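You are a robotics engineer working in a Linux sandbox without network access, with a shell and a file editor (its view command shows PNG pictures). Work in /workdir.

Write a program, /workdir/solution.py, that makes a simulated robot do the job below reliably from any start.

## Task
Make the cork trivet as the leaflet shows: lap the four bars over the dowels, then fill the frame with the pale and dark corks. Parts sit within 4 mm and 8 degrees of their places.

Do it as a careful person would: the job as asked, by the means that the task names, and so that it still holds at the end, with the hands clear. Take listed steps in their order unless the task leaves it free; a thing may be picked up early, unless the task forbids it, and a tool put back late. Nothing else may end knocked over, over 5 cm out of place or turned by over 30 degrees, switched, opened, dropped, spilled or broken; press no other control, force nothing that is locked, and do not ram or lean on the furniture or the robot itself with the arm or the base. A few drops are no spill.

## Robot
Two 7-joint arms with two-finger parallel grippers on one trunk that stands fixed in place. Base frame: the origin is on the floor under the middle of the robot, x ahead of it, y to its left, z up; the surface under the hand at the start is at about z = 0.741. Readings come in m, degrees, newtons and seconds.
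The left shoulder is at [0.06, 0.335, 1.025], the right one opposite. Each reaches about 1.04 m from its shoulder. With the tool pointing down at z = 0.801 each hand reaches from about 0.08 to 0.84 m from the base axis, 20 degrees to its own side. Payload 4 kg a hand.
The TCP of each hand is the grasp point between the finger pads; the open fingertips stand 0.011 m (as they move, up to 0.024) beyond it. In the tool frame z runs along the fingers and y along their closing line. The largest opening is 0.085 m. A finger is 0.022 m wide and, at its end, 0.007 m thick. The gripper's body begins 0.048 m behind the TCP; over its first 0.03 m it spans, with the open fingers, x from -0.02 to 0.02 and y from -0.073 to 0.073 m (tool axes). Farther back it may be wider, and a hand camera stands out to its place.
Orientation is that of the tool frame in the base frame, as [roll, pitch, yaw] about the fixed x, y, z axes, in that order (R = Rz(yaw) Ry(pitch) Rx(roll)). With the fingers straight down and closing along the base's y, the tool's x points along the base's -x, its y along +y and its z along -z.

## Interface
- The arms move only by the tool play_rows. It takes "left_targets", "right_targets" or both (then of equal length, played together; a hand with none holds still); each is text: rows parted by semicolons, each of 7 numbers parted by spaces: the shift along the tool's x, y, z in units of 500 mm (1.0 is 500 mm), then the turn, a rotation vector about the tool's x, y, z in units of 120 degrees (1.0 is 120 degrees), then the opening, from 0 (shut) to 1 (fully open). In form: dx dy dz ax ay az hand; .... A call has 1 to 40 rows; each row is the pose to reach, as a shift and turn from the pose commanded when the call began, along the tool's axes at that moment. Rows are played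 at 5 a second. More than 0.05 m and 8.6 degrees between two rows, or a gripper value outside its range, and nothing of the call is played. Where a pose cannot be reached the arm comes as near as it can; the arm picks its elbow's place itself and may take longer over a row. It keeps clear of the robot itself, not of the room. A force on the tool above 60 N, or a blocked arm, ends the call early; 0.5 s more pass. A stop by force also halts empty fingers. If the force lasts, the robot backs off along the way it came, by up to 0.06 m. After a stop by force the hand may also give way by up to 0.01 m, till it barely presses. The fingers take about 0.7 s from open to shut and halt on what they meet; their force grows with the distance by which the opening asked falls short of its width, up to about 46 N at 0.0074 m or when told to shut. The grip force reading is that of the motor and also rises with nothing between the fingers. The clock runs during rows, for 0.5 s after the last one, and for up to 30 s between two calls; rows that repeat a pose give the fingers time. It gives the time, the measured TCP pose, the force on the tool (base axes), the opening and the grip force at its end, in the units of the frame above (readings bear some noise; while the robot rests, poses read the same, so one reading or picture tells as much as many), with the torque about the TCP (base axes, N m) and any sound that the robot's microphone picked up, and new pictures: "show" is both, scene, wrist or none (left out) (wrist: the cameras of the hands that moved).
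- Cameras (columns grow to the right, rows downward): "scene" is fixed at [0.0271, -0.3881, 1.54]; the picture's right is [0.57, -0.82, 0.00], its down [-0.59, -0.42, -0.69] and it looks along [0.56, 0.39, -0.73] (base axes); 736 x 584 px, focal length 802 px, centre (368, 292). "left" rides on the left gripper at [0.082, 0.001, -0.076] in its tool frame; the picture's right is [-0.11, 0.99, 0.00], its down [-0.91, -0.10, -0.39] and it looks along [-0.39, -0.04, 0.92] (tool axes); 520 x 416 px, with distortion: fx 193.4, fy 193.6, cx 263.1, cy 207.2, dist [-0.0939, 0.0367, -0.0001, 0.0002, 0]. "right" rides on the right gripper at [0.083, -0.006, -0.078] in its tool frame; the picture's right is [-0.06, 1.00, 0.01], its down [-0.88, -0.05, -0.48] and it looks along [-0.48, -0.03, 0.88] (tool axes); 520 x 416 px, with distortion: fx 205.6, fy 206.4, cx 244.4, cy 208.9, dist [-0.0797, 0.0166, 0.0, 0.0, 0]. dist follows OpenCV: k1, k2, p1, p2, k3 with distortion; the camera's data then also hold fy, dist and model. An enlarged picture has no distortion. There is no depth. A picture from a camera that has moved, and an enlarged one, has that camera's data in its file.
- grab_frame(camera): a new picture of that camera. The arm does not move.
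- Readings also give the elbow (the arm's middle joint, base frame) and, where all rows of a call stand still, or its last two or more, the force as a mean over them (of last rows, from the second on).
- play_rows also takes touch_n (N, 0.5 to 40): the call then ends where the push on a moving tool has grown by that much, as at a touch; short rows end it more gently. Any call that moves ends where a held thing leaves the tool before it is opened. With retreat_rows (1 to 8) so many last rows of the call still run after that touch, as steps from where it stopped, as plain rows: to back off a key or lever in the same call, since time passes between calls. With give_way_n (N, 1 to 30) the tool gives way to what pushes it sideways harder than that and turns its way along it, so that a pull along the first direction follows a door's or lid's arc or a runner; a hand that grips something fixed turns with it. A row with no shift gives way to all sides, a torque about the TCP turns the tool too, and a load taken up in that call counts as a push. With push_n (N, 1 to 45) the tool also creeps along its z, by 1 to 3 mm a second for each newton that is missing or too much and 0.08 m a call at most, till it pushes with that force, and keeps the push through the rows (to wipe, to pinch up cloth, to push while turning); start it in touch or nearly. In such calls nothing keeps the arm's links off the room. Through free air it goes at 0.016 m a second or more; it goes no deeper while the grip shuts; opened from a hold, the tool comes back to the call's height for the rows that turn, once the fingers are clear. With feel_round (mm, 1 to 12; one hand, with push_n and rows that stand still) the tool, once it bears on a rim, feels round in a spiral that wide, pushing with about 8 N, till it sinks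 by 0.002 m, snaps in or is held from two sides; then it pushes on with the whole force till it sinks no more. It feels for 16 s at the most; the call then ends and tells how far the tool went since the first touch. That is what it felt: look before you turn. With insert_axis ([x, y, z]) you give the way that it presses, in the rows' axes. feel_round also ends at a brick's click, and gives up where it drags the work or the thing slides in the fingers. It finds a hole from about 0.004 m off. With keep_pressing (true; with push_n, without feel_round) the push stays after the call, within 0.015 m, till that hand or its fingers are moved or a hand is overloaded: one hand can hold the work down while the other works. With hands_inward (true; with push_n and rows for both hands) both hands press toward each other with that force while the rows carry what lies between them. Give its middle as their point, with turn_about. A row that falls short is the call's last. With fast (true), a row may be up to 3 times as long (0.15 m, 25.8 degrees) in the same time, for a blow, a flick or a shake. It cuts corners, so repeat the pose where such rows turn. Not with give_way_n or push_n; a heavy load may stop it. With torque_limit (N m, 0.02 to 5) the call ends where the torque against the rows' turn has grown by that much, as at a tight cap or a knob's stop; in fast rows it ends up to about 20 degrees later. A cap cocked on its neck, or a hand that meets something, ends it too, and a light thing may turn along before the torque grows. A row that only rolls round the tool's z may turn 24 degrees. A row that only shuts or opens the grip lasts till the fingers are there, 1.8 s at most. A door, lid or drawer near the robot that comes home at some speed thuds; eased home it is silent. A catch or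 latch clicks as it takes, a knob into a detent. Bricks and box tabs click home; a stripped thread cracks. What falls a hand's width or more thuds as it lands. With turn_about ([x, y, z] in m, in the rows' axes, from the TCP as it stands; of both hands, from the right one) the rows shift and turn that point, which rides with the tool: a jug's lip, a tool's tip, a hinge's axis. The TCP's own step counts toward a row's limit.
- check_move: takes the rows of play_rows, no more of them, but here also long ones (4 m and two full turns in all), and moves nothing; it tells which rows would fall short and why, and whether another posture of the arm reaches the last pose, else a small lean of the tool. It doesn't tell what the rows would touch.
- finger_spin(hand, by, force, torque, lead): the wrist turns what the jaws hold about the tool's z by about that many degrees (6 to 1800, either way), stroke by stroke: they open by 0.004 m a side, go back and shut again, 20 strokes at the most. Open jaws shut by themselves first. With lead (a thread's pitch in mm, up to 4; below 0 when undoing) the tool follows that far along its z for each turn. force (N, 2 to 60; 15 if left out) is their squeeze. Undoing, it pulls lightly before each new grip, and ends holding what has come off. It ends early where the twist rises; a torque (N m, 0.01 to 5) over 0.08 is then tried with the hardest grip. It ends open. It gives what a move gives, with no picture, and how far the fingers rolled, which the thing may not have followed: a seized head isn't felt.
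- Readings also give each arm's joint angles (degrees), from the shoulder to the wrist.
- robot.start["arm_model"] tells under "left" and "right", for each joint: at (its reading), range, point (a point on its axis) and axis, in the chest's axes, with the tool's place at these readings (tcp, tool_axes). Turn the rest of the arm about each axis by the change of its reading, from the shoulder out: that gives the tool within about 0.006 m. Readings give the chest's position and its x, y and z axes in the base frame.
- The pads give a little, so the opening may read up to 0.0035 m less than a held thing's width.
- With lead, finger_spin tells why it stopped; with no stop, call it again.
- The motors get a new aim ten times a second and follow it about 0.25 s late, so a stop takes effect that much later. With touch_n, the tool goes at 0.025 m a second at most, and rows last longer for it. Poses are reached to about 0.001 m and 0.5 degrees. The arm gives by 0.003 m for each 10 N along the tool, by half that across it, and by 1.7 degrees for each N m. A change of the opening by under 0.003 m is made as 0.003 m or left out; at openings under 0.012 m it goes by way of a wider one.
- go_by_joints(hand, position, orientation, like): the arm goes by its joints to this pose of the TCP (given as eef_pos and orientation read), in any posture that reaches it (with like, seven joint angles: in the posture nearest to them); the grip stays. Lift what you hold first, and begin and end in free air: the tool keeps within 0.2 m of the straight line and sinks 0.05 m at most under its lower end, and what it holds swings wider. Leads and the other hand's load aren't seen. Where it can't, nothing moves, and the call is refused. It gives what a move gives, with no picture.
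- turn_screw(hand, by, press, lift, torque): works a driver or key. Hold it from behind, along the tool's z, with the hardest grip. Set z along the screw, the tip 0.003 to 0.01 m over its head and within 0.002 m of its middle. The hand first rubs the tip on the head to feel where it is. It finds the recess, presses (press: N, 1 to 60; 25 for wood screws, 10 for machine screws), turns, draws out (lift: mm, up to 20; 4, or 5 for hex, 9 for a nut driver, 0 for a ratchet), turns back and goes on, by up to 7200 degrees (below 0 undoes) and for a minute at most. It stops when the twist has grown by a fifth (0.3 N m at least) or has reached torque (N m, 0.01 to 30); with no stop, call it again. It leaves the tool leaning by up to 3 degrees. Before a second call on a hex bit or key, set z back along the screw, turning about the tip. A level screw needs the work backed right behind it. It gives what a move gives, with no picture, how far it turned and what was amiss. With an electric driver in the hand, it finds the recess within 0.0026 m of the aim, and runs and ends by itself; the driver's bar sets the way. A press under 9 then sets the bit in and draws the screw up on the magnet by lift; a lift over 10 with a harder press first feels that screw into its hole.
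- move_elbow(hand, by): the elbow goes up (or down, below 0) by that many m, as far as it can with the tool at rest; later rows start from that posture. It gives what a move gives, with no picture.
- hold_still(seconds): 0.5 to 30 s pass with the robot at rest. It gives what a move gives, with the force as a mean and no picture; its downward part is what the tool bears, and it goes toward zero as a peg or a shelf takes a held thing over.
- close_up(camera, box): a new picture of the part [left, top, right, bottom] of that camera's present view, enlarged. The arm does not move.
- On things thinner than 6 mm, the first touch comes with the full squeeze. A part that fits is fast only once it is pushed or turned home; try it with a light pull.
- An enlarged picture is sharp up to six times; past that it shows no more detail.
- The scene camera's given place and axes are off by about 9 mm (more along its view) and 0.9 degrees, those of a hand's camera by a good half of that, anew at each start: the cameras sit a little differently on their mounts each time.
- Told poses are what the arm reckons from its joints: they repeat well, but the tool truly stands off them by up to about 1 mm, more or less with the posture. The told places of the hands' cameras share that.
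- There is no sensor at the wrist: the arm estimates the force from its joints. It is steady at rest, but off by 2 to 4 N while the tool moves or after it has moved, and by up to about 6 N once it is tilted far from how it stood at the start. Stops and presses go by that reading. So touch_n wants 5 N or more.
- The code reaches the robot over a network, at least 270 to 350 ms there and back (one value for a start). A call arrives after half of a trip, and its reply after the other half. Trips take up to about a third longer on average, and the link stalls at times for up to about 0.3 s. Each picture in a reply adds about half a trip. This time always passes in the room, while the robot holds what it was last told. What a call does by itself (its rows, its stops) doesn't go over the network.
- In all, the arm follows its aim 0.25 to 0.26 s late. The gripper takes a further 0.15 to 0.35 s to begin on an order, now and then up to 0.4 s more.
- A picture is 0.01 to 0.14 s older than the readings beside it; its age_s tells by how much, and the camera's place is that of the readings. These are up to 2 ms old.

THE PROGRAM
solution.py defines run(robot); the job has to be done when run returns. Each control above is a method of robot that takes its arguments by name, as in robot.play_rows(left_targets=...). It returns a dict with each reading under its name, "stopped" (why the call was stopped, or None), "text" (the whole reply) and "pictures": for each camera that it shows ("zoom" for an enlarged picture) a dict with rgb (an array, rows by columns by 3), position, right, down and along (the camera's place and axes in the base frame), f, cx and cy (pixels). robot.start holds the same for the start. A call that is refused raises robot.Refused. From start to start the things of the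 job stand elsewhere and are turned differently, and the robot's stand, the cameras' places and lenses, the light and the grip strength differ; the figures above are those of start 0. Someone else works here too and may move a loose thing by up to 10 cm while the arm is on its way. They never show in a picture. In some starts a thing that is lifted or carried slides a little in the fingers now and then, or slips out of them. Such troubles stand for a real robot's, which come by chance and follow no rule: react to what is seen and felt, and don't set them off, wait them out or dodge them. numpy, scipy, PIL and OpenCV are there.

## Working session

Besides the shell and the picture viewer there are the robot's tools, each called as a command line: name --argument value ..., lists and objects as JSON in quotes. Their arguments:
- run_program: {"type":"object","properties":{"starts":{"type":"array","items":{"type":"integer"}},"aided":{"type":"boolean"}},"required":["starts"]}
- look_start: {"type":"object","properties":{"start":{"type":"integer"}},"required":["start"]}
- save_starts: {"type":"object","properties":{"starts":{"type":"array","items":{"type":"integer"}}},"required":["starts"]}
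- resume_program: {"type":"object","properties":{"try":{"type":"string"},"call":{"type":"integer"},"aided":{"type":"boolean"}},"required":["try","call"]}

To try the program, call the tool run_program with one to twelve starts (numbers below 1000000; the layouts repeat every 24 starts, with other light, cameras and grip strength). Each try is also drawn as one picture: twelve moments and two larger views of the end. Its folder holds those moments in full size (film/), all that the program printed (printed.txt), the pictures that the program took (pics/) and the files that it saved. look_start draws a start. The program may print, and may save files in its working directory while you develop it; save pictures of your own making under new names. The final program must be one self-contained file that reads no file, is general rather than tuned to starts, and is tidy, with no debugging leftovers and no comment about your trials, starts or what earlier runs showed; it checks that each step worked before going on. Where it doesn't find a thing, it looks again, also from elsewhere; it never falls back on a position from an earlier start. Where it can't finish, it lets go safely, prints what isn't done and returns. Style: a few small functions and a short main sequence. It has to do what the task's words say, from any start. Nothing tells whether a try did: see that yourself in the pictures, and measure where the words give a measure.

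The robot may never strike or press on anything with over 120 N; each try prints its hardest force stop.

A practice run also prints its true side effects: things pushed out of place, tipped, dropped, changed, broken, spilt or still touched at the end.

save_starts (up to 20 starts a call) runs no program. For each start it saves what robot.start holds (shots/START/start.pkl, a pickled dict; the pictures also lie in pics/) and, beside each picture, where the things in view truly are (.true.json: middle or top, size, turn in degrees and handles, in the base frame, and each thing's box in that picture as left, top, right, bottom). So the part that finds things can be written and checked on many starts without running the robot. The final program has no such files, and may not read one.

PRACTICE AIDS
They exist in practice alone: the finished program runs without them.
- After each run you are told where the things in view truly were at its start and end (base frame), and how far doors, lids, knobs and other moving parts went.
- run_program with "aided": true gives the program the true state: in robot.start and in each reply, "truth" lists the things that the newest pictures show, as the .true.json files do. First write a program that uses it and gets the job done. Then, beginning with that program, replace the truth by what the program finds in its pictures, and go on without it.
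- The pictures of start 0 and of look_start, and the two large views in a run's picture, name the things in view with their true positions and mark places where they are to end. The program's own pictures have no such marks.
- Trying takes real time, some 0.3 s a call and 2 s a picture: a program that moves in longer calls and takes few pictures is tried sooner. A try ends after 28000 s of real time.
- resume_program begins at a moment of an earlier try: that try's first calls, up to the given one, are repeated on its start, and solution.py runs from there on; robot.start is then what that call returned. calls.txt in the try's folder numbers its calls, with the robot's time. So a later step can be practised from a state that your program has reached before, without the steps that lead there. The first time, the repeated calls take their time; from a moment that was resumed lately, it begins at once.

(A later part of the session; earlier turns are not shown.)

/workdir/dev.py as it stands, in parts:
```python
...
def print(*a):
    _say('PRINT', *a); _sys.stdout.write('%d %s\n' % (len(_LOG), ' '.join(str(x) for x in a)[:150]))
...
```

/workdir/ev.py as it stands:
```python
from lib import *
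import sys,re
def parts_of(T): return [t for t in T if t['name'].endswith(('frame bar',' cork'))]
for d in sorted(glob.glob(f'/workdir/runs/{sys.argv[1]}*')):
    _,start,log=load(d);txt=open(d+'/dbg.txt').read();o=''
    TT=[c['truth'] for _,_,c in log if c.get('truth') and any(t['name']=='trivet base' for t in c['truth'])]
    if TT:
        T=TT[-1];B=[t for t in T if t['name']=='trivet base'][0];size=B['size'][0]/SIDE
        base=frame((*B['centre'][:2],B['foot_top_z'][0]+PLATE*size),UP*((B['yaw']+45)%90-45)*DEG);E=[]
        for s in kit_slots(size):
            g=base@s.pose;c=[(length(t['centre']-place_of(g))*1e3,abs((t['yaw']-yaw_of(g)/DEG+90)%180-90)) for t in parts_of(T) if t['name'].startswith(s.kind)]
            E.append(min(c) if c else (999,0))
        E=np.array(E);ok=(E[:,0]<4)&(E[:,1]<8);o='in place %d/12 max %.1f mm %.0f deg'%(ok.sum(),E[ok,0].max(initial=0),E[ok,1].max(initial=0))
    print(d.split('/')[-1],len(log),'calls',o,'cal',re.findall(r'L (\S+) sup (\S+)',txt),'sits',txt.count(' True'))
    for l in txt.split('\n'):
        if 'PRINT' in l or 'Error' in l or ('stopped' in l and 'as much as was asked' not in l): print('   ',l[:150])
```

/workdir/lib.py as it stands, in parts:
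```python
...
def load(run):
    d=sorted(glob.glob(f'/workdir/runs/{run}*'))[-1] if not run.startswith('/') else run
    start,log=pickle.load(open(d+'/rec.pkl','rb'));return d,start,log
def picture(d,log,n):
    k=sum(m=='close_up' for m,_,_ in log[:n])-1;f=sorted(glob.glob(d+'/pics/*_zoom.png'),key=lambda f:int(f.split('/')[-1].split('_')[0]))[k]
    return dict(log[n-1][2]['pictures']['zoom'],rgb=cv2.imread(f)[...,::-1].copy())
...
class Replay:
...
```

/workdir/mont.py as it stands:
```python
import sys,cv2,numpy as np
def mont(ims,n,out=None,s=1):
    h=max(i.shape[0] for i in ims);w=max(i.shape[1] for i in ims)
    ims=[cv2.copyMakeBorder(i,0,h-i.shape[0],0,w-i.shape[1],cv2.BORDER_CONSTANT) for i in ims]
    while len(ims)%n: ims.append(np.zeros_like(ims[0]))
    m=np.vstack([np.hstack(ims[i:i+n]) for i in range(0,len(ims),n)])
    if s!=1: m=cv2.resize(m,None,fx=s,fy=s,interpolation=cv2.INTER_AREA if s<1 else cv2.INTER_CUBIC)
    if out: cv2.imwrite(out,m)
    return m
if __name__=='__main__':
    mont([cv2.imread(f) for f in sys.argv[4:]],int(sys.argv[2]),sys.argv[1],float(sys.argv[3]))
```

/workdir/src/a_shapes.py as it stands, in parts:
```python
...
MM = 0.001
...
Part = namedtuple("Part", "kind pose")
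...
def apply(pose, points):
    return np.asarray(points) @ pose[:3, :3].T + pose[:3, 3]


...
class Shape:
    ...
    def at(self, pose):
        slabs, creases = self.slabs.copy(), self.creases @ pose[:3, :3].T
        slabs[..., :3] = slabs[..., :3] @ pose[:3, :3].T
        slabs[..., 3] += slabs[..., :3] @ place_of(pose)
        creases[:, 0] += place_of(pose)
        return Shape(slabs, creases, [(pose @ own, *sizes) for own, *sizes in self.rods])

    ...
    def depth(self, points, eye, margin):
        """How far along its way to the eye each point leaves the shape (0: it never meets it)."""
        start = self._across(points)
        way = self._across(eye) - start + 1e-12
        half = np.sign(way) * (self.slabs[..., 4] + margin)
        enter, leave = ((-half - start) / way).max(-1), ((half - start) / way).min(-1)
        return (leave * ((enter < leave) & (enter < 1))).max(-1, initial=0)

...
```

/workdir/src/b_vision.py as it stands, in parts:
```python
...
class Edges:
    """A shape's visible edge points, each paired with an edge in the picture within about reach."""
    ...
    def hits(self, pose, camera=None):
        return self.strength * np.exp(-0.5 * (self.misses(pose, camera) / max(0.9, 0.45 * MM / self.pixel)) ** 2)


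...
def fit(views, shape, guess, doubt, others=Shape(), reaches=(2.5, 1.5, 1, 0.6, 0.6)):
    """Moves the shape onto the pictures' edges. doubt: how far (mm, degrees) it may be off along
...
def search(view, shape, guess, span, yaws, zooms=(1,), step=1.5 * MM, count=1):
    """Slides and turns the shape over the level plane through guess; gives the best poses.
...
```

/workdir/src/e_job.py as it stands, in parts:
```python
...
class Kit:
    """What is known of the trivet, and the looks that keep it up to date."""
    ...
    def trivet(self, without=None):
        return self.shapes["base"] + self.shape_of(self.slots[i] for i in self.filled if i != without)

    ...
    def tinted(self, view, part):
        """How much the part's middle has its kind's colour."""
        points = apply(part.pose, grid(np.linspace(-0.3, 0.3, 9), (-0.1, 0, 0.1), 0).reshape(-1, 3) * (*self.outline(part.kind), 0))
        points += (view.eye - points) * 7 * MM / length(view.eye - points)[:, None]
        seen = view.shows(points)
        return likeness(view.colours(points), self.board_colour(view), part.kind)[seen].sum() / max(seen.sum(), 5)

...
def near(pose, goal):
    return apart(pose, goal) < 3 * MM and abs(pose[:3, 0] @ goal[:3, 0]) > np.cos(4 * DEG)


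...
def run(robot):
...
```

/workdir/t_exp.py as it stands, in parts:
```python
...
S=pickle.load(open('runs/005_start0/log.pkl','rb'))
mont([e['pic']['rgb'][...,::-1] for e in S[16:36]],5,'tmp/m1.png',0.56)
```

run_program --starts '[25,26,27,28,29,30,31,32]' --aided true

```text
start 25: the program ran to its end; ended at 519 s after 250 calls; force stops 0; side effects: none; picture: runs/009_start25/film.png
truly, at the start (base frame, m): trivet base middle [0.635, 0.058, 0.752], turned -91.0 degrees; teal frame bar middle [0.535, 0.232, 0.749], turned 99.0 degrees; teal frame bar middle [0.737, 0.204, 0.749], turned 81.0 degrees; red frame bar middle [0.579, 0.224, 0.749], turned 110.0 degrees; red frame bar middle [0.671, 0.239, 0.749], turned 108.0 degrees; pale cork middle [0.536, -0.058, 0.752], turned -91.0 degrees; pale cork middle [0.597, -0.14, 0.752], turned -91.0 degrees; dark cork middle [0.726, -0.063, 0.752], turned -91.0 degrees; dark cork middle [0.662, -0.156, 0.752], turned 86.0 degrees; pale cork middle [0.663, -0.061, 0.752], turned -91.0 degrees; pale cork middle [0.724, -0.143, 0.752], turned -91.0 degrees; dark cork middle [0.599, -0.06, 0.752], turned -91.0 degrees; dark cork middle [0.537, -0.125, 0.752], turned 81.0 degrees; project board middle [0.635, 0.058, 0.74], turned -91.0 degrees
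truly, at the end (base frame, m): trivet base middle [0.636, 0.058, 0.752], turned -91.0 degrees; teal frame bar middle [0.694, 0.057, 0.755], turned 89.0 degrees; teal frame bar middle [0.579, 0.058, 0.755], turned 89.0 degrees; red frame bar middle [0.638, 0.115, 0.755], turned -1.0 degrees; red frame bar middle [0.636, 0.0, 0.755], turned -1.0 degrees; pale cork middle [0.624, 0.084, 0.758], turned -91.0 degrees; pale cork middle [0.673, 0.032, 0.758], turned -91.0 degrees; dark cork middle [0.611, 0.045, 0.758], turned 179.0 degrees; dark cork middle [0.61, 0.021, 0.757], turned -1.0 degrees; pale cork middle [0.648, 0.032, 0.758], turned -91.0 degrees; pale cork middle [0.598, 0.084, 0.758], turned -91.0 degrees; dark cork middle [0.662, 0.071, 0.758], turned 179.0 degrees; dark cork middle [0.663, 0.095, 0.757], turned -1.0 degrees; paint caddy middle [0.511, 0.465, 0.748], turned -137.0 degrees; black poster colour jar middle [0.642, 0.451, 0.758], turned -106.0 degrees; steel tray middle [0.651, -0.41, 0.745], turned -90.0 degrees
141 the pale part is not where I saw it
147 the pale part is not where I saw it

start 26: the program ran to its end; ended at 498 s after 238 calls; force stops 0; side effects: none; picture: runs/009_start26/film.png
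truly, at the start (base frame, m): trivet base middle [0.629, 0.05, 0.749], turned -89.0 degrees; teal frame bar middle [0.534, 0.232, 0.746], turned -89.0 degrees; teal frame bar middle [0.656, 0.234, 0.746], turned -89.0 degrees; red frame bar middle [0.595, 0.233, 0.746], turned -89.0 degrees; red frame bar middle [0.713, 0.216, 0.746], turned -87.0 degrees; pale cork middle [0.541, -0.083, 0.749], turned 91.0 degrees; pale cork middle [0.723, -0.079, 0.749], turned -90.0 degrees; dark cork middle [0.604, -0.171, 0.749], turned -89.0 degrees; dark cork middle [0.726, -0.168, 0.749], turned -89.0 degrees; pale cork middle [0.665, -0.169, 0.749], turned 91.0 degrees; pale cork middle [0.663, -0.08, 0.749], turned -89.0 degrees; dark cork middle [0.602, -0.081, 0.749], turned 91.0 degrees; dark cork middle [0.543, -0.172, 0.749], turned 91.0 degrees; project board middle [0.629, 0.05, 0.736], turned -89.0 degrees
truly, at the end (base frame, m): trivet base middle [0.63, 0.05, 0.749], turned -89.0 degrees; teal frame bar middle [0.568, 0.048, 0.752], turned -89.0 degrees; teal frame bar middle [0.692, 0.051, 0.752], turned -89.0 degrees; red frame bar middle [0.628, 0.112, 0.752], turned -179.0 degrees; red frame bar middle [0.631, -0.013, 0.752], turned -179.0 degrees; pale cork middle [0.589, 0.076, 0.755], turned 91.0 degrees; pale cork middle [0.671, 0.023, 0.755], turned -89.0 degrees; dark cork middle [0.658, 0.064, 0.755], turned -179.0 degrees; dark cork middle [0.657, 0.092, 0.755], turned 179.0 degrees; pale cork middle [0.616, 0.077, 0.755], turned 91.0 degrees; pale cork middle [0.645, 0.023, 0.755], turned -88.0 degrees; dark cork middle [0.604, 0.036, 0.755], turned 1.0 degrees; dark cork middle [0.605, 0.007, 0.755], turned 1.0 degrees; paint caddy middle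 [0.537, 0.522, 0.745], turned -84.0 degrees; green poster colour jar middle [0.66, 0.385, 0.756], turned -104.0 degrees; purple poster colour jar middle [0.652, 0.457, 0.756], turned -112.0 degrees

start 27: the program ran to its end; ended at 645 s after 308 calls; force stops 0; side effects: none; picture: runs/009_start27/film.png
truly, at the start (base frame, m): trivet base middle [0.707, 0.029, 0.767], turned -108.0 degrees; teal frame bar middle [0.688, 0.227, 0.764], turned -97.0 degrees; teal frame bar middle [0.791, 0.191, 0.764], turned -108.0 degrees; red frame bar middle [0.748, 0.211, 0.764], turned 72.0 degrees; red frame bar middle [0.841, 0.179, 0.764], turned 70.0 degrees; pale cork middle [0.584, -0.066, 0.767], turned -108.0 degrees; pale cork middle [0.669, -0.186, 0.767], turned 72.0 degrees; dark cork middle [0.725, -0.204, 0.767], turned -108.0 degrees; dark cork middle [0.613, -0.167, 0.767], turned 72.0 degrees; pale cork middle [0.696, -0.103, 0.767], turned -108.0 degrees; pale cork middle [0.753, -0.121, 0.767], turned -108.0 degrees; dark cork middle [0.64, -0.084, 0.767], turned -108.0 degrees; dark cork middle [0.532, -0.161, 0.767], turned 89.0 degrees; towel middle [0.644, -0.382, 0.773], its own corners [[0.53, -0.361, 0.754], [0.614, -0.421, 0.754], [0.766, -0.36, 0.761], [0.677, -0.432, 0.781]], 18% lying open; steel tray middle [0.618, -0.402, 0.759], turned -103.0 degrees; project board middle [0.707, 0.029, 0.754], turned -108.0 degrees
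truly, at the end (base frame, m): trivet base middle [0.712, 0.027, 0.767], turned -108.0 degrees; teal frame bar middle [0.77, 0.008, 0.77], turned -107.0 degrees; teal frame bar middle [0.654, 0.046, 0.77], turned -107.0 degrees; red frame bar middle [0.73, 0.085, 0.77], turned -18.0 degrees; red frame bar middle [0.694, -0.031, 0.77], turned -17.0 degrees; pale cork middle [0.681, 0.065, 0.773], turned -107.0 degrees; pale cork middle [0.743, -0.011, 0.773], turned 73.0 degrees; dark cork middle [0.674, -0.005, 0.773], turned 163.0 degrees; dark cork middle [0.75, 0.057, 0.773], turned -18.0 degrees; pale cork middle [0.718, -0.002, 0.773], turned -108.0 degrees; pale cork middle [0.708, 0.057, 0.773], turned -108.0 degrees; dark cork middle [0.683, 0.023, 0.773], turned 162.0 degrees; dark cork middle [0.742, 0.031, 0.773], turned -18.0 degrees; steel tray middle [0.618, -0.402, 0.759], turned -103.0 degrees; towel middle [0.644, -0.382, 0.773], its own corners [[0.53, -0.361, 0.754], [0.614, -0.421, 0.754], [0.766, -0.36, 0.761], [0.677, -0.432, 0.781]], 18% lying open; paint caddy middle [0.7, 0.513, 0.762], turned -105.0 degrees
62 the teal part won't go into its place
96 the teal part won't go into its place

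start 28: the program ran to its end; ended at 498 s after 240 calls; force stops 0; side effects: none; picture: runs/009_start28/film.png
truly, at the start (base frame, m): trivet base middle [0.599, 0.078, 0.753], turned -87.0 degrees; teal frame bar middle [0.51, 0.265, 0.75], turned -108.0 degrees; teal frame bar middle [0.564, 0.277, 0.75], turned 92.0 degrees; red frame bar middle [0.604, 0.271, 0.75], turned -99.0 degrees; red frame bar middle [0.656, 0.271, 0.75], turned 79.0 degrees; pale cork middle [0.517, -0.061, 0.753], turned -87.0 degrees; pale cork middle [0.582, -0.139, 0.753], turned 87.0 degrees; dark cork middle [0.693, -0.052, 0.753], turned -87.0 degrees; dark cork middle [0.639, -0.147, 0.753], turned -87.0 degrees; pale cork middle [0.635, -0.055, 0.753], turned -87.0 degrees; pale cork middle [0.698, -0.144, 0.753], turned -87.0 degrees; dark cork middle [0.576, -0.058, 0.753], turned -87.0 degrees; dark cork middle [0.522, -0.153, 0.753], turned -87.0 degrees; towel middle [0.691, -0.338, 0.762], its own corners [[0.564, -0.358, 0.742], [0.675, -0.38, 0.742], [0.798, -0.274, 0.75], [0.756, -0.355, 0.769]], 21% lying open; project board middle [0.599, 0.078, 0.741], turned -87.0 degrees; green poster colour jar middle [0.616, 0.431, 0.76], turned -89.0 degrees
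truly, at the end (base frame, m): trivet base middle [0.601, 0.078, 0.753], turned -87.0 degrees; teal frame bar middle [0.545, 0.074, 0.756], turned -87.0 degrees; teal frame bar middle [0.657, 0.08, 0.756], turned 93.0 degrees; red frame bar middle [0.599, 0.133, 0.756], turned -177.0 degrees; red frame bar middle [0.604, 0.022, 0.756], turned 3.0 degrees; pale cork middle [0.614, 0.054, 0.759], turned -87.0 degrees; pale cork middle [0.64, 0.055, 0.759], turned 93.0 degrees; dark cork middle [0.626, 0.09, 0.759], turned -177.0 degrees; dark cork middle [0.579, 0.04, 0.759], turned -177.0 degrees; pale cork middle [0.562, 0.1, 0.759], turned -87.0 degrees; pale cork middle [0.587, 0.102, 0.759], turned -87.0 degrees; dark cork middle [0.625, 0.115, 0.759], turned -177.0 degrees; dark cork middle [0.577, 0.064, 0.759], turned -177.0 degrees; paint caddy middle [0.51, 0.51, 0.75], turned -86.0 degrees; green poster colour jar middle [0.616, 0.431, 0.76], turned -89.0 degrees; black poster colour jar middle [0.592, 0.535, 0.76], turned -61.0 degrees

start 29: the program ran to its end; ended at 500 s after 240 calls; force stops 0; side effects: none; picture: runs/009_start29/film.png
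truly, at the start (base frame, m): trivet base middle [0.635, -0.058, 0.75], turned -103.0 degrees; teal frame bar middle [0.569, 0.139, 0.747], turned 55.0 degrees; teal frame bar middle [0.705, 0.106, 0.747], turned -103.0 degrees; red frame bar middle [0.642, 0.12, 0.747], turned -103.0 degrees; red frame bar middle [0.765, 0.109, 0.747], turned 69.0 degrees; pale cork middle [0.511, -0.159, 0.75], turned -103.0 degrees; pale cork middle [0.556, -0.256, 0.75], turned -103.0 degrees; dark cork middle [0.701, -0.201, 0.75], turned -103.0 degrees; dark cork middle [0.619, -0.27, 0.75], turned -103.0 degrees; pale cork middle [0.638, -0.187, 0.75], turned -103.0 degrees; pale cork middle [0.686, -0.276, 0.75], turned 80.0 degrees; dark cork middle [0.575, -0.173, 0.75], turned -103.0 degrees; dark cork middle [0.493, -0.242, 0.75], turned -103.0 degrees; towel middle [0.622, -0.475, 0.759], its own corners [[0.504, -0.459, 0.738], [0.597, -0.508, 0.738], [0.742, -0.426, 0.742], [0.638, -0.434, 0.784]], 18% lying open; project board middle [0.635, -0.058, 0.738], turned -103.0 degrees; green poster colour jar middle [0.712, 0.266, 0.757], turned -60.0 degrees
truly, at the end (base frame, m): trivet base middle [0.637, -0.058, 0.75], turned -102.0 degrees; teal frame bar middle [0.692, -0.07, 0.753], turned 78.0 degrees; teal frame bar middle [0.581, -0.047, 0.753], turned -102.0 degrees; red frame bar middle [0.648, -0.003, 0.753], turned 168.0 degrees; red frame bar middle [0.625, -0.114, 0.753], turned -12.0 degrees; pale cork middle [0.629, -0.032, 0.756], turned -102.0 degrees; pale cork middle [0.604, -0.026, 0.756], turned -102.0 degrees; dark cork middle [0.67, -0.026, 0.756], turned 168.0 degrees; dark cork middle [0.61, -0.065, 0.756], turned 168.0 degrees; pale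 cork middle [0.643, -0.084, 0.756], turned -102.0 degrees; pale cork middle [0.669, -0.09, 0.756], turned 78.0 degrees; dark cork middle [0.604, -0.089, 0.756], turned 168.0 degrees; dark cork middle [0.664, -0.052, 0.756], turned 168.0 degrees; paint caddy middle [0.585, 0.42, 0.747], turned -55.0 degrees; towel middle [0.622, -0.475, 0.759], its own corners [[0.504, -0.459, 0.738], [0.597, -0.508, 0.738], [0.742, -0.426, 0.742], [0.638, -0.434, 0.784]], 18% lying open; steel tray middle [0.589, -0.49, 0.743], turned -98.0 degrees

start 30: the program ran to its end; ended at 493 s after 244 calls; force stops 0; side effects: none; picture: runs/009_start30/film.png
truly, at the start (base frame, m): trivet base middle [0.586, 0.082, 0.754], turned -97.0 degrees; teal frame bar middle [0.504, 0.288, 0.75], turned 90.0 degrees; teal frame bar middle [0.645, 0.269, 0.75], turned -105.0 degrees; red frame bar middle [0.565, 0.268, 0.75], turned 78.0 degrees; red frame bar middle [0.707, 0.23, 0.75], turned -80.0 degrees; pale cork middle [0.477, -0.034, 0.754], turned -97.0 degrees; pale cork middle [0.528, -0.127, 0.754], turned -97.0 degrees; dark cork middle [0.661, -0.056, 0.754], turned -97.0 degrees; dark cork middle [0.59, -0.135, 0.754], turned 79.0 degrees; pale cork middle [0.6, -0.049, 0.754], turned -97.0 degrees; pale cork middle [0.651, -0.142, 0.754], turned -97.0 degrees; dark cork middle [0.538, -0.041, 0.754], turned -97.0 degrees; dark cork middle [0.466, -0.12, 0.754], turned -97.0 degrees; towel middle [0.66, -0.349, 0.763], its own corners [[0.531, -0.359, 0.741], [0.637, -0.396, 0.741], [0.768, -0.297, 0.741], [0.704, -0.375, 0.793]], 18% lying open; steel tray middle [0.632, -0.37, 0.747], turned -89.0 degrees; green poster colour jar middle [0.635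, 0.396, 0.758], turned -111.0 degrees
truly, at the end (base frame, m): trivet base middle [0.586, 0.083, 0.754], turned -97.0 degrees; teal frame bar middle [0.524, 0.089, 0.757], turned 83.0 degrees; teal frame bar middle [0.648, 0.075, 0.757], turned -97.0 degrees; red frame bar middle [0.594, 0.145, 0.757], turned -7.0 degrees; red frame bar middle [0.578, 0.02, 0.757], turned 173.0 degrees; pale cork middle [0.575, 0.111, 0.76], turned -97.0 degrees; pale cork middle [0.625, 0.051, 0.76], turned -97.0 degrees; dark cork middle [0.615, 0.092, 0.76], turned 173.0 degrees; dark cork middle [0.619, 0.12, 0.76], turned -7.0 degrees; pale cork middle [0.548, 0.115, 0.76], turned -97.0 degrees; pale cork middle [0.596, 0.054, 0.76], turned -97.0 degrees; dark cork middle [0.557, 0.073, 0.76], turned 173.0 degrees; dark cork middle [0.554, 0.045, 0.76], turned 173.0 degrees; paint caddy middle [0.465, 0.537, 0.748], turned -46.0 degrees; green poster colour jar middle [0.635, 0.396, 0.758], turned -111.0 degrees; steel tray middle [0.632, -0.37, 0.747], turned -89.0 degrees
88 the red part is not where I saw it

start 31: the program ran to its end; ended at 567 s after 259 calls; force stops 0; side effects: none; picture: runs/009_start31/film.png
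truly, at the start (base frame, m): trivet base middle [0.676, 0.02, 0.751], turned -103.0 degrees; teal frame bar middle [0.616, 0.215, 0.748], turned 66.0 degrees; teal frame bar middle [0.74, 0.185, 0.748], turned 79.0 degrees; red frame bar middle [0.688, 0.202, 0.748], turned -120.0 degrees; red frame bar middle [0.804, 0.136, 0.748], turned -124.0 degrees; pale cork middle [0.562, -0.076, 0.751], turned -103.0 degrees; pale cork middle [0.603, -0.168, 0.751], turned -103.0 degrees; dark cork middle [0.736, -0.115, 0.751], turned -103.0 degrees; dark cork middle [0.66, -0.181, 0.751], turned -103.0 degrees; pale cork middle [0.678, -0.102, 0.751], turned -103.0 degrees; pale cork middle [0.717, -0.201, 0.751], turned 74.0 degrees; dark cork middle [0.62, -0.089, 0.751], turned -103.0 degrees; dark cork middle [0.545, -0.155, 0.751], turned -103.0 degrees; towel middle [0.644, -0.411, 0.758], its own corners [[0.527, -0.384, 0.739], [0.609, -0.446, 0.739], [0.776, -0.395, 0.745], [0.682, -0.456, 0.763]], 19% lying open
truly, at the end (base frame, m): trivet base middle [0.678, 0.018, 0.751], turned -101.0 degrees; teal frame bar middle [0.733, 0.007, 0.754], turned 79.0 degrees; teal frame bar middle [0.623, 0.029, 0.754], turned 79.0 degrees; red frame bar middle [0.689, 0.073, 0.754], turned 169.0 degrees; red frame bar middle [0.668, -0.037, 0.754], turned -11.0 degrees; pale cork middle [0.671, 0.045, 0.756], turned -101.0 degrees; pale cork middle [0.71, -0.014, 0.756], turned -101.0 degrees; dark cork middle [0.652, 0.011, 0.757], turned 169.0 degrees; dark cork middle [0.705, 0.025, 0.756], turned 168.0 degrees; pale cork middle [0.686, -0.008, 0.757], turned -101.0 degrees; pale cork middle [0.647, 0.049, 0.756], turned 78.0 degrees; dark cork middle [0.647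, -0.014, 0.756], turned 169.0 degrees; dark cork middle [0.71, 0.049, 0.756], turned 168.0 degrees; steel tray middle [0.614, -0.427, 0.744], turned -104.0 degrees; towel middle [0.644, -0.411, 0.758], its own corners [[0.527, -0.384, 0.739], [0.609, -0.446, 0.739], [0.776, -0.395, 0.745], [0.682, -0.456, 0.763]], 19% lying open; paint caddy middle [0.686, 0.441, 0.748], turned -109.0 degrees
135 the right arm stopped: stopped in row 6 (right hand): the held thing left the tool; the commanded pose is now the measured one

start 32: the program ran to its end; ended at 494 s after 238 calls; force stops 0; side effects: none; picture: runs/009_start32/film.png
truly, at the start (base frame, m): trivet base middle [0.609, 0.053, 0.756], turned -96.0 degrees; teal frame bar middle [0.536, 0.25, 0.753], turned 69.0 degrees; teal frame bar middle [0.648, 0.239, 0.753], turned -94.0 degrees; red frame bar middle [0.596, 0.239, 0.753], turned -97.0 degrees; red frame bar middle [0.723, 0.197, 0.753], turned -83.0 degrees; pale cork middle [0.499, -0.059, 0.756], turned -96.0 degrees; pale cork middle [0.554, -0.148, 0.756], turned -96.0 degrees; dark cork middle [0.691, -0.079, 0.756], turned -96.0 degrees; dark cork middle [0.619, -0.155, 0.756], turned -96.0 degrees; pale cork middle [0.627, -0.072, 0.756], turned -96.0 degrees; pale cork middle [0.683, -0.161, 0.756], turned -96.0 degrees; dark cork middle [0.563, -0.065, 0.756], turned -96.0 degrees; dark cork middle [0.49, -0.141, 0.756], turned -96.0 degrees; green poster colour jar middle [0.659, 0.38, 0.763], turned -74.0 degrees; project board middle [0.609, 0.053, 0.743], turned -96.0 degrees; paint caddy middle [0.532, 0.492, 0.752], turned -86.0 degrees
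truly, at the end (base frame, m): trivet base middle [0.609, 0.053, 0.756], turned -96.0 degrees; teal frame bar middle [0.551, 0.058, 0.759], turned 85.0 degrees; teal frame bar middle [0.667, 0.046, 0.759], turned -96.0 degrees; red frame bar middle [0.615, 0.111, 0.759], turned 175.0 degrees; red frame bar middle [0.604, -0.006, 0.759], turned 174.0 degrees; pale cork middle [0.598, 0.079, 0.761], turned -95.0 degrees; pale cork middle [0.644, 0.023, 0.761], turned -96.0 degrees; dark cork middle [0.638, 0.09, 0.761], turned 175.0 degrees; dark cork middle [0.582, 0.042, 0.761], turned 174.0 degrees; pale cork middle [0.573, 0.082, 0.761], turned -96.0 degrees; pale cork middle [0.619, 0.026, 0.761], turned -96.0 degrees; dark cork middle [0.579, 0.016, 0.761], turned 174.0 degrees; dark cork middle [0.635, 0.062, 0.761], turned 174.0 degrees; paint caddy middle [0.532, 0.492, 0.752], turned -86.0 degrees; black poster colour jar middle [0.634, 0.475, 0.763], turned -79.0 degrees; green poster colour jar middle [0.659, 0.38, 0.763], turned -74.0 degrees
```

```bash
cd /workdir; python ev.py 009; echo; awk '$1>=28 && $1<=112' runs/009_start27/dbg.txt | grep -v -E 'sight_base|<genexpr>|<pin>|<survey> [a-z]|tinted' | cut -c1-130
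```

```text
009_start25 250 calls in place 12/12 max 2.1 mm 0 deg cal [('129.3', '0.80'), ('129.4', '0.87')] sits 12
    141 PRINT the pale part is not where I saw it
    147 PRINT the pale part is not where I saw it
009_start26 238 calls in place 12/12 max 2.5 mm 2 deg cal [('139.8', '0.85'), ('139.7', '0.81')] sits 12
009_start27 308 calls in place 12/12 max 2.3 mm 1 deg cal [('137.6', '0.82'), ('138.0', '0.83')] sits 12
     62 PRINT the teal part won't go into its place
     96 PRINT the teal part won't go into its place
009_start28 240 calls in place 12/12 max 2.0 mm 0 deg cal [('125.3', '0.79'), ('125.7', '0.86')] sits 12
009_start29 240 calls in place 12/12 max 1.6 mm 0 deg cal [('127.6', '0.89'), ('127.8', '0.83')] sits 12
009_start30 244 calls in place 12/12 max 2.0 mm 0 deg cal [('141.9', '0.55'), ('141.4', '0.89')] sits 12
     88 PRINT the red part is not where I saw it
009_start31 259 calls in place 12/12 max 2.1 mm 1 deg cal [('125.1', '0.81'), ('124.9', '0.86')] sits 12
    133    stopped stopped in row 6 (right hand): the held thing left the tool; the commanded pose is now the
    135 PRINT the right arm stopped: stopped in row 6 (right hand): the held thing left the tool; the commanded pose is now the measured one
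009_start32 238 calls in place 12/12 max 2.0 mm 1 deg cal [('131.6', '0.87'), ('131.4', '0.78')] sits 12

 28 calibrate <measure_base> mount [ 0.   2.7 -5.4  0.5 -0.5  0.6] base [707.6  28.8 762.1   0.    0.  -18.4] L 138.0 sup 0.83
 30 survey <choose> (0, 0.19) ['teal', 'teal', 'red', 'red']
 30 choose <fill> teal left cost 5.6 grip 1.2 at [688.5 227.5 764.6   0.    0.   83.2] att [-10.   1.  83.]
 32 fit <pick> 0.91 d[-0.1 -0.6 -0.1  0.   0.2 -0.1]
 33 grip <pick> ask 28.6 got 28.5
 34 lower <pick> short -0.0 err [-0.6 -0.1 -0. ] F [0.0, -1.0, 1.7]
 35 grip <pick> ask 8.6 got 16.8
 38 fit <watch> 0.91 d[-0.1 -0.3  0.1  0.1  0.2 -0.4]
 40 fit <watch> 0.87 d[-0.4 -0.4  0.4  0.1  0.  -0.1]
 41    stopped stopped in row 14 (left hand): the force on the tool changed by as much as was asked; the 
 41 lower <insert> short 10.1 err [ 0.4  0.5 10.1] F [1.8, -1.4, 1.9]
 42 fit <watch> 0.86 d[ 0.1  0.3 -0.7  0.  -0.1  0. ]
 45 fit <watch> 0.87 d[ 0.  -0.4  0.3  0.   0.1  0. ]
 47 fit <watch> 0.84 d[-0.2 -0.2  0.4  0.   0.   0. ]
 48    stopped stopped in row 8 (left hand): the force on the tool changed by as much as was asked; the c
 48 lower <insert> short 22.6 err [ 0.9 -0.4 22.6] F [1.3, -2.1, 3.9]
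 49 fit <watch> 0.85 d[ 0.3  0.1 -0.2  0.   0.2  0. ]
 52 fit <watch> 0.88 d[-0.3  0.2 -0.3  0.  -0.1  0.1]
 54 fit <watch> 0.87 d[-0.1 -0.4  0.7  0.   0.1  0. ]
 55    stopped stopped in row 14 (left hand): the force on the tool changed by as much as was asked; the 
 55 lower <insert> short 10.2 err [ 0.2 -0.4 10.2] F [0.9, -1.8, 3.1]
 56 fit <watch> 0.86 d[ 0.3  0.4 -0.7  0.  -0.2  0. ]
 60 lower <fill> short 0.4 err [0.6 0.  0.4] F [0.5, -1.6, 3.0]
 61 grip <release> ask 21.6 got 21.1
 62 PRINT the teal part won't go into its place
 64 survey <choose> (0, 0.19) ['teal', 'teal', 'red', 'red']
 64 choose <fill> teal left cost 5.6 grip 1.2 at [688.7 227.2 764.6   0.    0.   82.8] att [-10.   1.  83.]
 66 fit <pick> 0.92 d[ 0.1 -0.8 -0.1  0.   0.2 -0.1]
 67 grip <pick> ask 28.6 got 28.5
 68 lower <pick> short 0.2 err [-0.2  0.3  0.2] F [0.6, -0.5, 1.1]
 69 grip <pick> ask 8.6 got 16.8
 72 fit <watch> 0.90 d[-0.4 -0.2  0.4  0.   0.1 -0.2]
 74 fit <watch> 0.89 d[ 0.  -0.1 -0.9  0.   0.2  0. ]
 75    stopped stopped in row 8 (left hand): the force on the tool changed by as much as was asked; the c
 75 lower <insert> short 20.7 err [ 0.3 -0.4 20.7] F [0.4, -0.3, -0.1]
 76 fit <watch> 0.86 d[ 0.1 -0.6  1.1  0.  -0.1  0. ]
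 79 fit <watch> 0.87 d[ 0.1  0.3 -0.4  0.   0.1 -0.2]
 81 fit <watch> 0.84 d[-0.3 -0.1  0.4  0.  -0.1  0. ]
 82    stopped stopped in row 7 (left hand): the force on the tool changed by as much as was asked; the c
 82 lower <insert> short 22.2 err [ 0.5 -0.2 22.2] F [-0.5, -1.2, 1.5]
 83 fit <watch> 0.83 d[-0.1 -0.1 -0.1  0.  -0.2 -0.1]
 86 fit <watch> 0.89 d[ 0.2  0.3 -0.6  0.   0.6  0. ]
 88 fit <watch> 0.83 d[-0.2 -0.2  0.5  0.  -0.3  0. ]
 89    stopped stopped in row 8 (left hand): the force on the tool changed by as much as was asked; the c
 89 lower <insert> short 21.1 err [ 0.3 -0.6 21.1] F [0.3, 0.5, 0.5]
 90 fit <watch> 0.87 d[0.3 0.  0.4 0.  0.  0. ]
 94 lower <fill> short 0.7 err [ 0.1 -0.2  0.7] F [1.1, -0.9, 4.2]
 95 grip <release> ask 21.6 got 21.1
 96 PRINT the teal part won't go into its place
 98 survey <choose> (0, 0.19) ['teal', 'teal', 'red', 'red']
 98 choose <fill> teal right cost 5.8 grip 1.8 at [688.9 226.9 764.6   0.    0.1  82.6] att [30. -4. 97.]
101 fit <pick> 0.88 d[0.1 0.2 0.  0.  0.1 0.3]
102 grip <pick> ask 28.6 got 28.5
103 lower <pick> short 0.3 err [ 0.3 -0.4  0.3] F [-1.5, 0.3, 0.3]
104 grip <pick> ask 8.6 got 16.8
107 fit <watch> 0.87 d[ 0.1  0.4 -2.6  0.  -0.2  0. ]
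109 fit <watch> 0.90 d[-0.2 -0.4 -0.2  0.  -0.1  0. ]
110 lower <insert> short 1.2 err [-0.3  0.4  1.2] F [0.3, 0.8, 2.7]
111 fit <watch> 0.89 d[0.5 0.4 0.3 0.  0.  0. ]
112 grip <release> ask 21.6 got 21.6
```

```bash
cd /workdir && cat > show.py <<'E'
from lib import *
import sys
ims=[]
for a in sys.argv[1:]:
    r,ns=a.split(':');d,_,log=load(r)
    for n in ns.split(','):
        im=picture(d,log,int(n))['rgb'][...,::-1].copy();cv2.putText(im,f'{r[-2:]}:{n}',(4,18),0,.6,(0,0,0),2);ims.append(im)
mont(ims,min(4,len(ims)),'tmp/m1.png',0.7 if len(ims)>3 else 0.92)
E
cat > moved.py <<'E'
from lib import *
import sys
# list truth jumps of parts between consecutive sightings that the hand did not cause
for d in sorted(glob.glob(f'/workdir/runs/{sys.argv[1]}*')):
    _,start,log=load(d);lo,hi=map(int,sys.argv[2:4]);last=None
    for n,(m,k,c) in enumerate(log,1):
        if lo<=n<=hi and m=='close_up' and c.get('truth'):
            print(n,[(*np.round(np.array(t['centre'])*1e3).astype(int).tolist(),int(t['yaw']),t['tilt']) for t in c['truth'] if t['name'].startswith(sys.argv[4])])
E
python moved.py 009_start25 134 160 pale; python moved.py 009_start30 80 92 red; python moved.py 009_start31 128 142 pale
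awk '$1>=137 && $1<=152' runs/009_start25/dbg.txt | grep -E 'pick|choose <' | cut -c1-130; awk '$1>=125 && $1<=146' runs/009_start31/dbg.txt | grep -v -E '<genexpr>|<pin>|<survey> [a-z]' | cut -c1-130
python show.py 009_start27:40,42,49,111 009_start25:137,139,143,145 009_start30:86,90 009_start31:129,137
```

```text
135 [(536, -58, 752, -91, 8), (673, 32, 758, -91, 9), (648, 32, 758, -91, 8), (724, -143, 752, -91, 8)]
137 [(536, -58, 752, -91, 8), (673, 32, 758, -91, 9), (648, 32, 758, -91, 8), (724, -143, 752, -91, 8)]
139 [(536, -58, 752, -91, 8), (673, 32, 758, -91, 9), (648, 32, 758, -91, 8), (724, -143, 752, -91, 8)]
143 [(536, -58, 752, -91, 8), (673, 32, 758, -91, 9), (648, 32, 758, -91, 8), (724, -143, 752, -91, 8)]
145 [(536, -58, 752, -91, 8), (673, 32, 758, -91, 9), (648, 32, 758, -91, 8), (724, -143, 752, -91, 8)]
149 [(536, -58, 752, -91, 8), (673, 32, 758, -91, 9), (648, 32, 758, -91, 8), (724, -143, 752, -91, 8)]
151 [(536, -58, 752, -91, 8), (673, 32, 758, -91, 9), (648, 32, 758, -91, 8), (724, -143, 752, -91, 8)]
157 [(536, -58, 752, -91, 8), (673, 32, 758, -91, 9), (648, 32, 758, -91, 8), (600, 83, 808, -90, 7)]
159 [(536, -58, 752, -91, 8), (673, 32, 758, -91, 9), (648, 32, 758, -91, 8), (598, 84, 785, -90, 7)]
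82 [(594, 145, 757, -7, 0), (707, 230, 750, -80, 0)]
84 [(594, 145, 757, -7, 0), (707, 230, 750, -80, 0)]
86 [(594, 145, 757, -7, 0), (628, 262, 750, -79, 0)]
90 [(594, 145, 757, -7, 0), (628, 262, 750, -79, 0)]
92 [(594, 145, 757, -7, 0), (628, 262, 750, -79, 0)]
129 [(563, -76, 751, -103, 6), (711, -14, 756, -101, 10), (678, -102, 751, -103, 6), (717, -201, 751, 74, 8)]
137 [(563, -76, 751, -103, 6), (711, -14, 756, -101, 10), (678, -102, 751, -103, 6), (718, -200, 751, 78, 18)]
139 [(563, -76, 751, -103, 6), (711, -14, 756, -101, 10), (678, -102, 751, -103, 6), (718, -200, 751, 78, 18)]
137 choose <fill> pale right cost 1.2 grip 0.0 at [ 745.9 -301.8  752.4    0.     0.    -0.3] att [ 0.  0. 90.]
139 fit <pick> 0.35 d[-0.1 -1.5  0.1  0.   0.   0.2]
143 choose <fill> pale right cost 1.2 grip 0.0 at [ 745.7 -301.6  752.4    0.     0.    -0.3] att [-0. -0. 90.]
145 fit <pick> 0.37 d[ 0.  -1.7  0.1  0.   0.   0.2]
149 choose <fill> pale right cost 1.2 grip 0.0 at [ 723.1 -143.1  752.4    0.     0.    86.8] att [ 0. -0.  3.]
151 fit <pick> 0.61 d[-0.4  0.   0.   0.   0.1  0.9]
151 tinted <pick> pale 0.96
152 grip <pick> ask 57.0 got 57.2
125 fit <sits> 0.77 d[ 0.8  1.1  0.9  0.   0.  -0.1]
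125 sits <fill> 4 True
127 survey <choose> (0, -0.19) ['pale', 'pale', 'dark', 'dark', 'dark', 'dark']
127 choose <fill> pale right cost 1.2 grip 0.0 at [ 715.1 -199.7  751.3    0.     0.    75.2] att [-0.  0. 15.]
129 fit <pick> 0.68 d[ 0.1 -0.8  0.1  0.   0.1  0.3]
129 tinted <pick> pale 0.91
130 grip <pick> ask 55.5 got 55.3
131 lower <pick> short -0.5 err [-0.1 -0.  -0.5] F [1.6, -0.9, 0.8]
132 grip <pick> ask 35.5 got 44.0
133    stopped stopped in row 6 (right hand): the held thing left the tool; the commanded pose is now the
134 grip <release> ask 48.5 got 48.8
135 PRINT the right arm stopped: stopped in row 6 (right hand): the held thing left the tool; the commanded pose is now the measur
137 survey <choose> (0, -0.19) ['pale', 'pale', 'dark', 'dark', 'dark', 'dark']
137 choose <fill> pale right cost 1.2 grip 0.0 at [ 677.5 -101.7  751.3    0.    -0.1   77.3] att [ 0. -0. 13.]
139 fit <pick> 0.63 d[0.3 0.8 0.  0.  0.1 0.3]
139 tinted <pick> pale 1.00
140 grip <pick> ask 55.5 got 55.6
141 lower <pick> short -0.2 err [-0.  -0.1 -0.2] F [-0.6, -3.9, 1.8]
142 grip <pick> ask 35.5 got 43.5
145 fit <watch> 0.80 d[ 0.   0.3 -0.6  0.   0.   0. ]
```

View /workdir/tmp/m1.png

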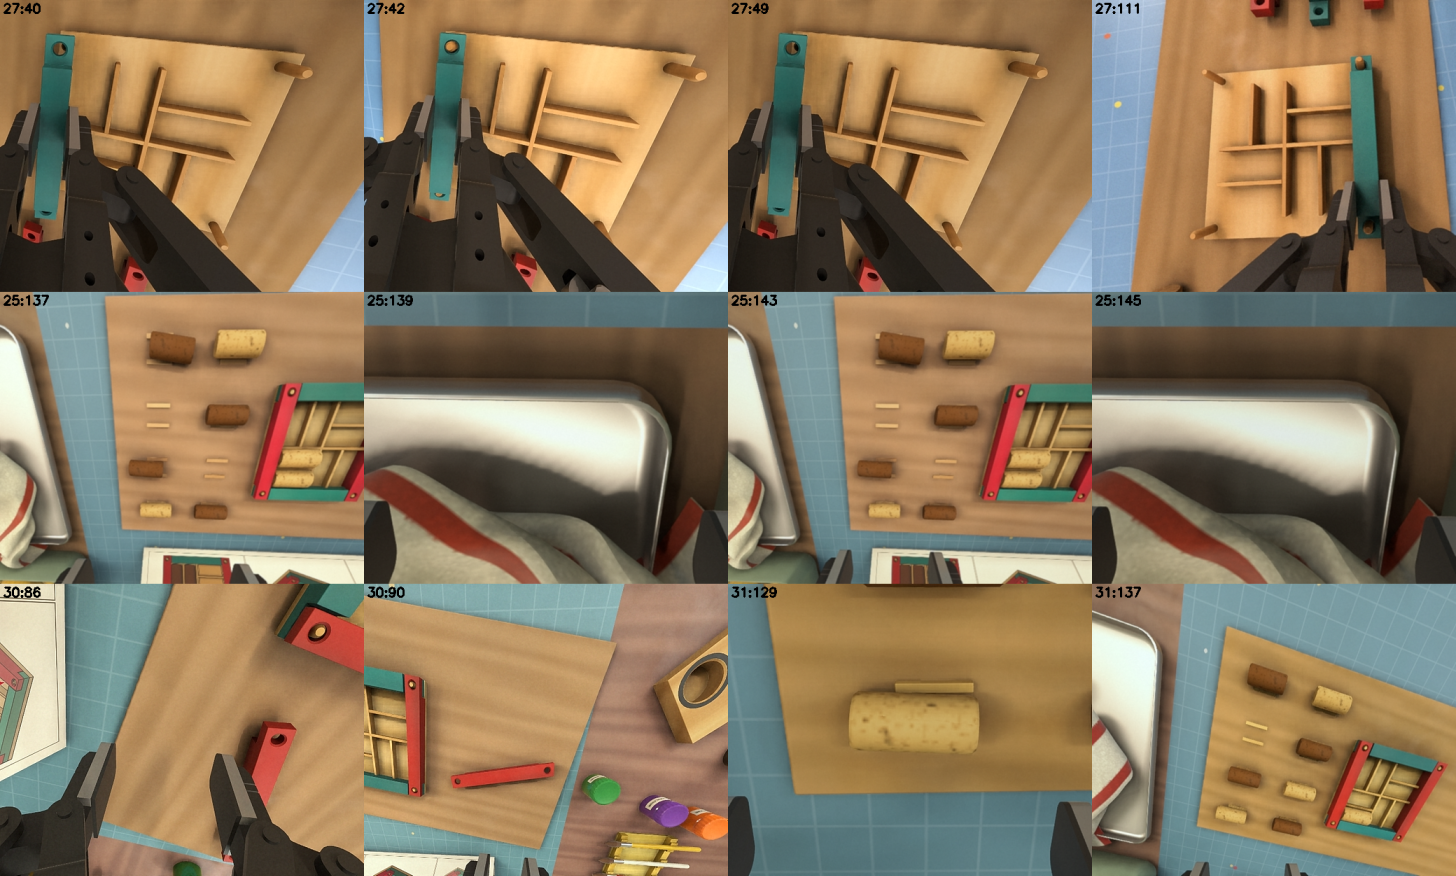

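```bash
cd /workdir && cat > stats.py <<'E'
import glob,re,sys,numpy as np
np.set_printoptions(suppress=True,precision=2,linewidth=170)
S={}
for d in sorted(sum((glob.glob(f'runs/{a}*') for a in sys.argv[1:]),[])):
    kind=None
    for l in open(d+'/dbg.txt'):
        m=re.search(r'choose <\w+> (\w+)',l)
        if m: kind=m[1];kind='bar' if kind in('teal','red') else kind
        m=re.search(r'fit <(pick|watch|sits)> (\S+) d\[(.*)\]',l)
        if m:
            v=np.array(m[3].split(),float);S.setdefault((m[1],kind),[]).append([float(m[2]),*abs(v)])
            if m[1]=='watch' and (abs(v[:3]).max()>3 or abs(v[3:]).max()>2.5): print(d[5:],kind,l.strip())
        m=re.search(r'lower <insert> short (\S+)',l)
        if m: S.setdefault(('short',kind),[]).append([float(m[1])])
for k in sorted(S):
    a=np.array(S[k]);print(k,len(a),'low',np.sort(a[:,0])[:5],'med %.2f'%np.median(a[:,0]),'hi',np.sort(a[:,0])[-8:] if k[0]=='short' else a[:,1:].max(0))
E
python stats.py 008 009
cat > t_sits.py <<'E'
from lib import *
import lib,sys
R={};ims=[]
old=Kit.sits
def sits(k,view,index):
    for i in range(12):
        s=k.slots[i];g=k.base@s.pose;rest=k.trivet(i).at(k.base);sh=k.shapes[s.kind]
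        if index<3 and i>3: continue
        u,p=fit([view],sh,g,(1.5,1.5,1.5,0,2,2),rest)
        e=Edges(view,k.trivet(i),k.base,.6*MM);hid=sh.at(p).depth(apply(k.base,e.points),view.eye,-1.5*MM)>0
        R.setdefault((s.kind,i in k.filled),[]).append((u,k.tinted(view,Part(s.kind,p)),e.hits(k.base)[hid].mean() if hid.any() else 0,near(p,g)))
    return old(k,view,index)
Kit.sits=sits
lib.plan_transfer0=lib.plan_transfer
for r in sys.argv[1:]:
    try: run(Replay(r))
    except Done as e: print('cut',e)
for k in sorted(R):
    a=np.array(R[k],float);print(k,len(a),*[np.percentile(a[:,j],(0,5,50,95,100)) for j in range(3)],a[:,3].mean())
E
time python t_sits.py 009_start25 009_start29 009_start30 2>&1 | tail -12
```

```text
009_start27 dark 266 fit <watch> 0.84 d[-0.4  1.2 -6.   0.   0.   0.1]
('pick', 'bar') 39 low [0.1  0.84 0.85 0.86 0.86] med 0.88 hi [0.7 1.4 0.3 0.  0.8 1. ]
('pick', 'dark') 36 low [0.74 0.77 0.77 0.78 0.78] med 0.81 hi [2.7 1.8 0.3 0.  0.3 2.6]
('pick', 'pale') 39 low [0.35 0.37 0.53 0.53 0.56] med 0.64 hi [4.  1.7 0.2 0.  0.2 1.7]
('short', 'bar') 43 low [1.2 2.  2.2 2.2 2.3] med 3.50 hi [ 5.2 10.1 10.2 16.5 20.7 21.1 22.2 22.6]
('short', 'dark') 36 low [-0.7 -0.6 -0.6 -0.5 -0.5] med 0.00 hi [0.3 0.3 0.4 0.4 0.4 0.5 0.5 0.6]
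('short', 'pale') 36 low [-0.5 -0.5 -0.4 -0.4 -0.3] med 0.20 hi [0.5 0.5 0.5 0.5 0.6 0.7 0.7 0.8]
('sits', 'bar') 36 low [0.82 0.84 0.85 0.87 0.87] med 0.91 hi [0.7 1.  1.  0.  0.6 0.4]
('sits', 'dark') 36 low [0.6  0.61 0.61 0.63 0.64] med 0.72 hi [1.3 0.9 1.3 0.  1.2 0.6]
('sits', 'pale') 36 low [0.62 0.64 0.66 0.66 0.66] med 0.82 hi [1.  1.1 1.1 0.  1.6 0.5]
('watch', 'bar') 129 low [0.64 0.65 0.67 0.78 0.82] med 0.89 hi [1.4 1.4 2.6 0.2 1.8 0.5]
('watch', 'dark') 72 low [0.65 0.65 0.65 0.66 0.66] med 0.78 hi [0.6 2.  6.  0.  0.2 0.2]
('watch', 'pale') 72 low [0.53 0.54 0.58 0.58 0.58] med 0.72 hi [0.5 2.7 2.9 0.  0.2 0.2]
the pale part is not where I saw it
the pale part is not where I saw it
the red part is not where I saw it
('dark', False) 78 [0.3  0.44 0.64 0.73 0.78] [0. 0. 0. 0. 0.] [0.   0.   0.04 0.37 0.58] 1.0
('dark', True) 30 [0.6  0.67 0.77 0.86 0.87] [0.98 0.99 1.   1.   1.  ] [0.01 0.02 0.07 0.22 0.24] 1.0
('pale', False) 30 [0.53 0.58 0.72 0.8  0.81] [0.   0.01 0.39 0.8  0.94] [0.   0.   0.13 0.41 0.5 ] 1.0
('pale', True) 78 [0.59 0.63 0.82 0.89 0.9 ] [0.35 0.52 0.85 0.99 1.  ] [0.   0.   0.13 0.36 0.4 ] 1.0
('red', False) 15 [0.14 0.15 0.24 0.38 0.4 ] [0. 0. 0. 0. 0.] [0.56 0.6  0.76 0.83 0.83] 1.0
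('red', True) 57 [0.86 0.87 0.91 0.94 0.94] [0.96 0.98 1.   1.   1.  ] [0.08 0.09 0.15 0.21 0.23] 1.0
('teal', False) 3 [0.19 0.19 0.23 0.26 0.27] [0. 0. 0. 0. 0.] [0.94 0.94 0.95 0.96 0.96] 1.0
('teal', True) 69 [0.72 0.79 0.93 0.95 0.96] [0.98 0.99 1.   1.   1.  ] [0.   0.01 0.03 0.28 0.57] 1.0
real	1m32.570s
user	1m30.310s
sys	0m2.084s
```

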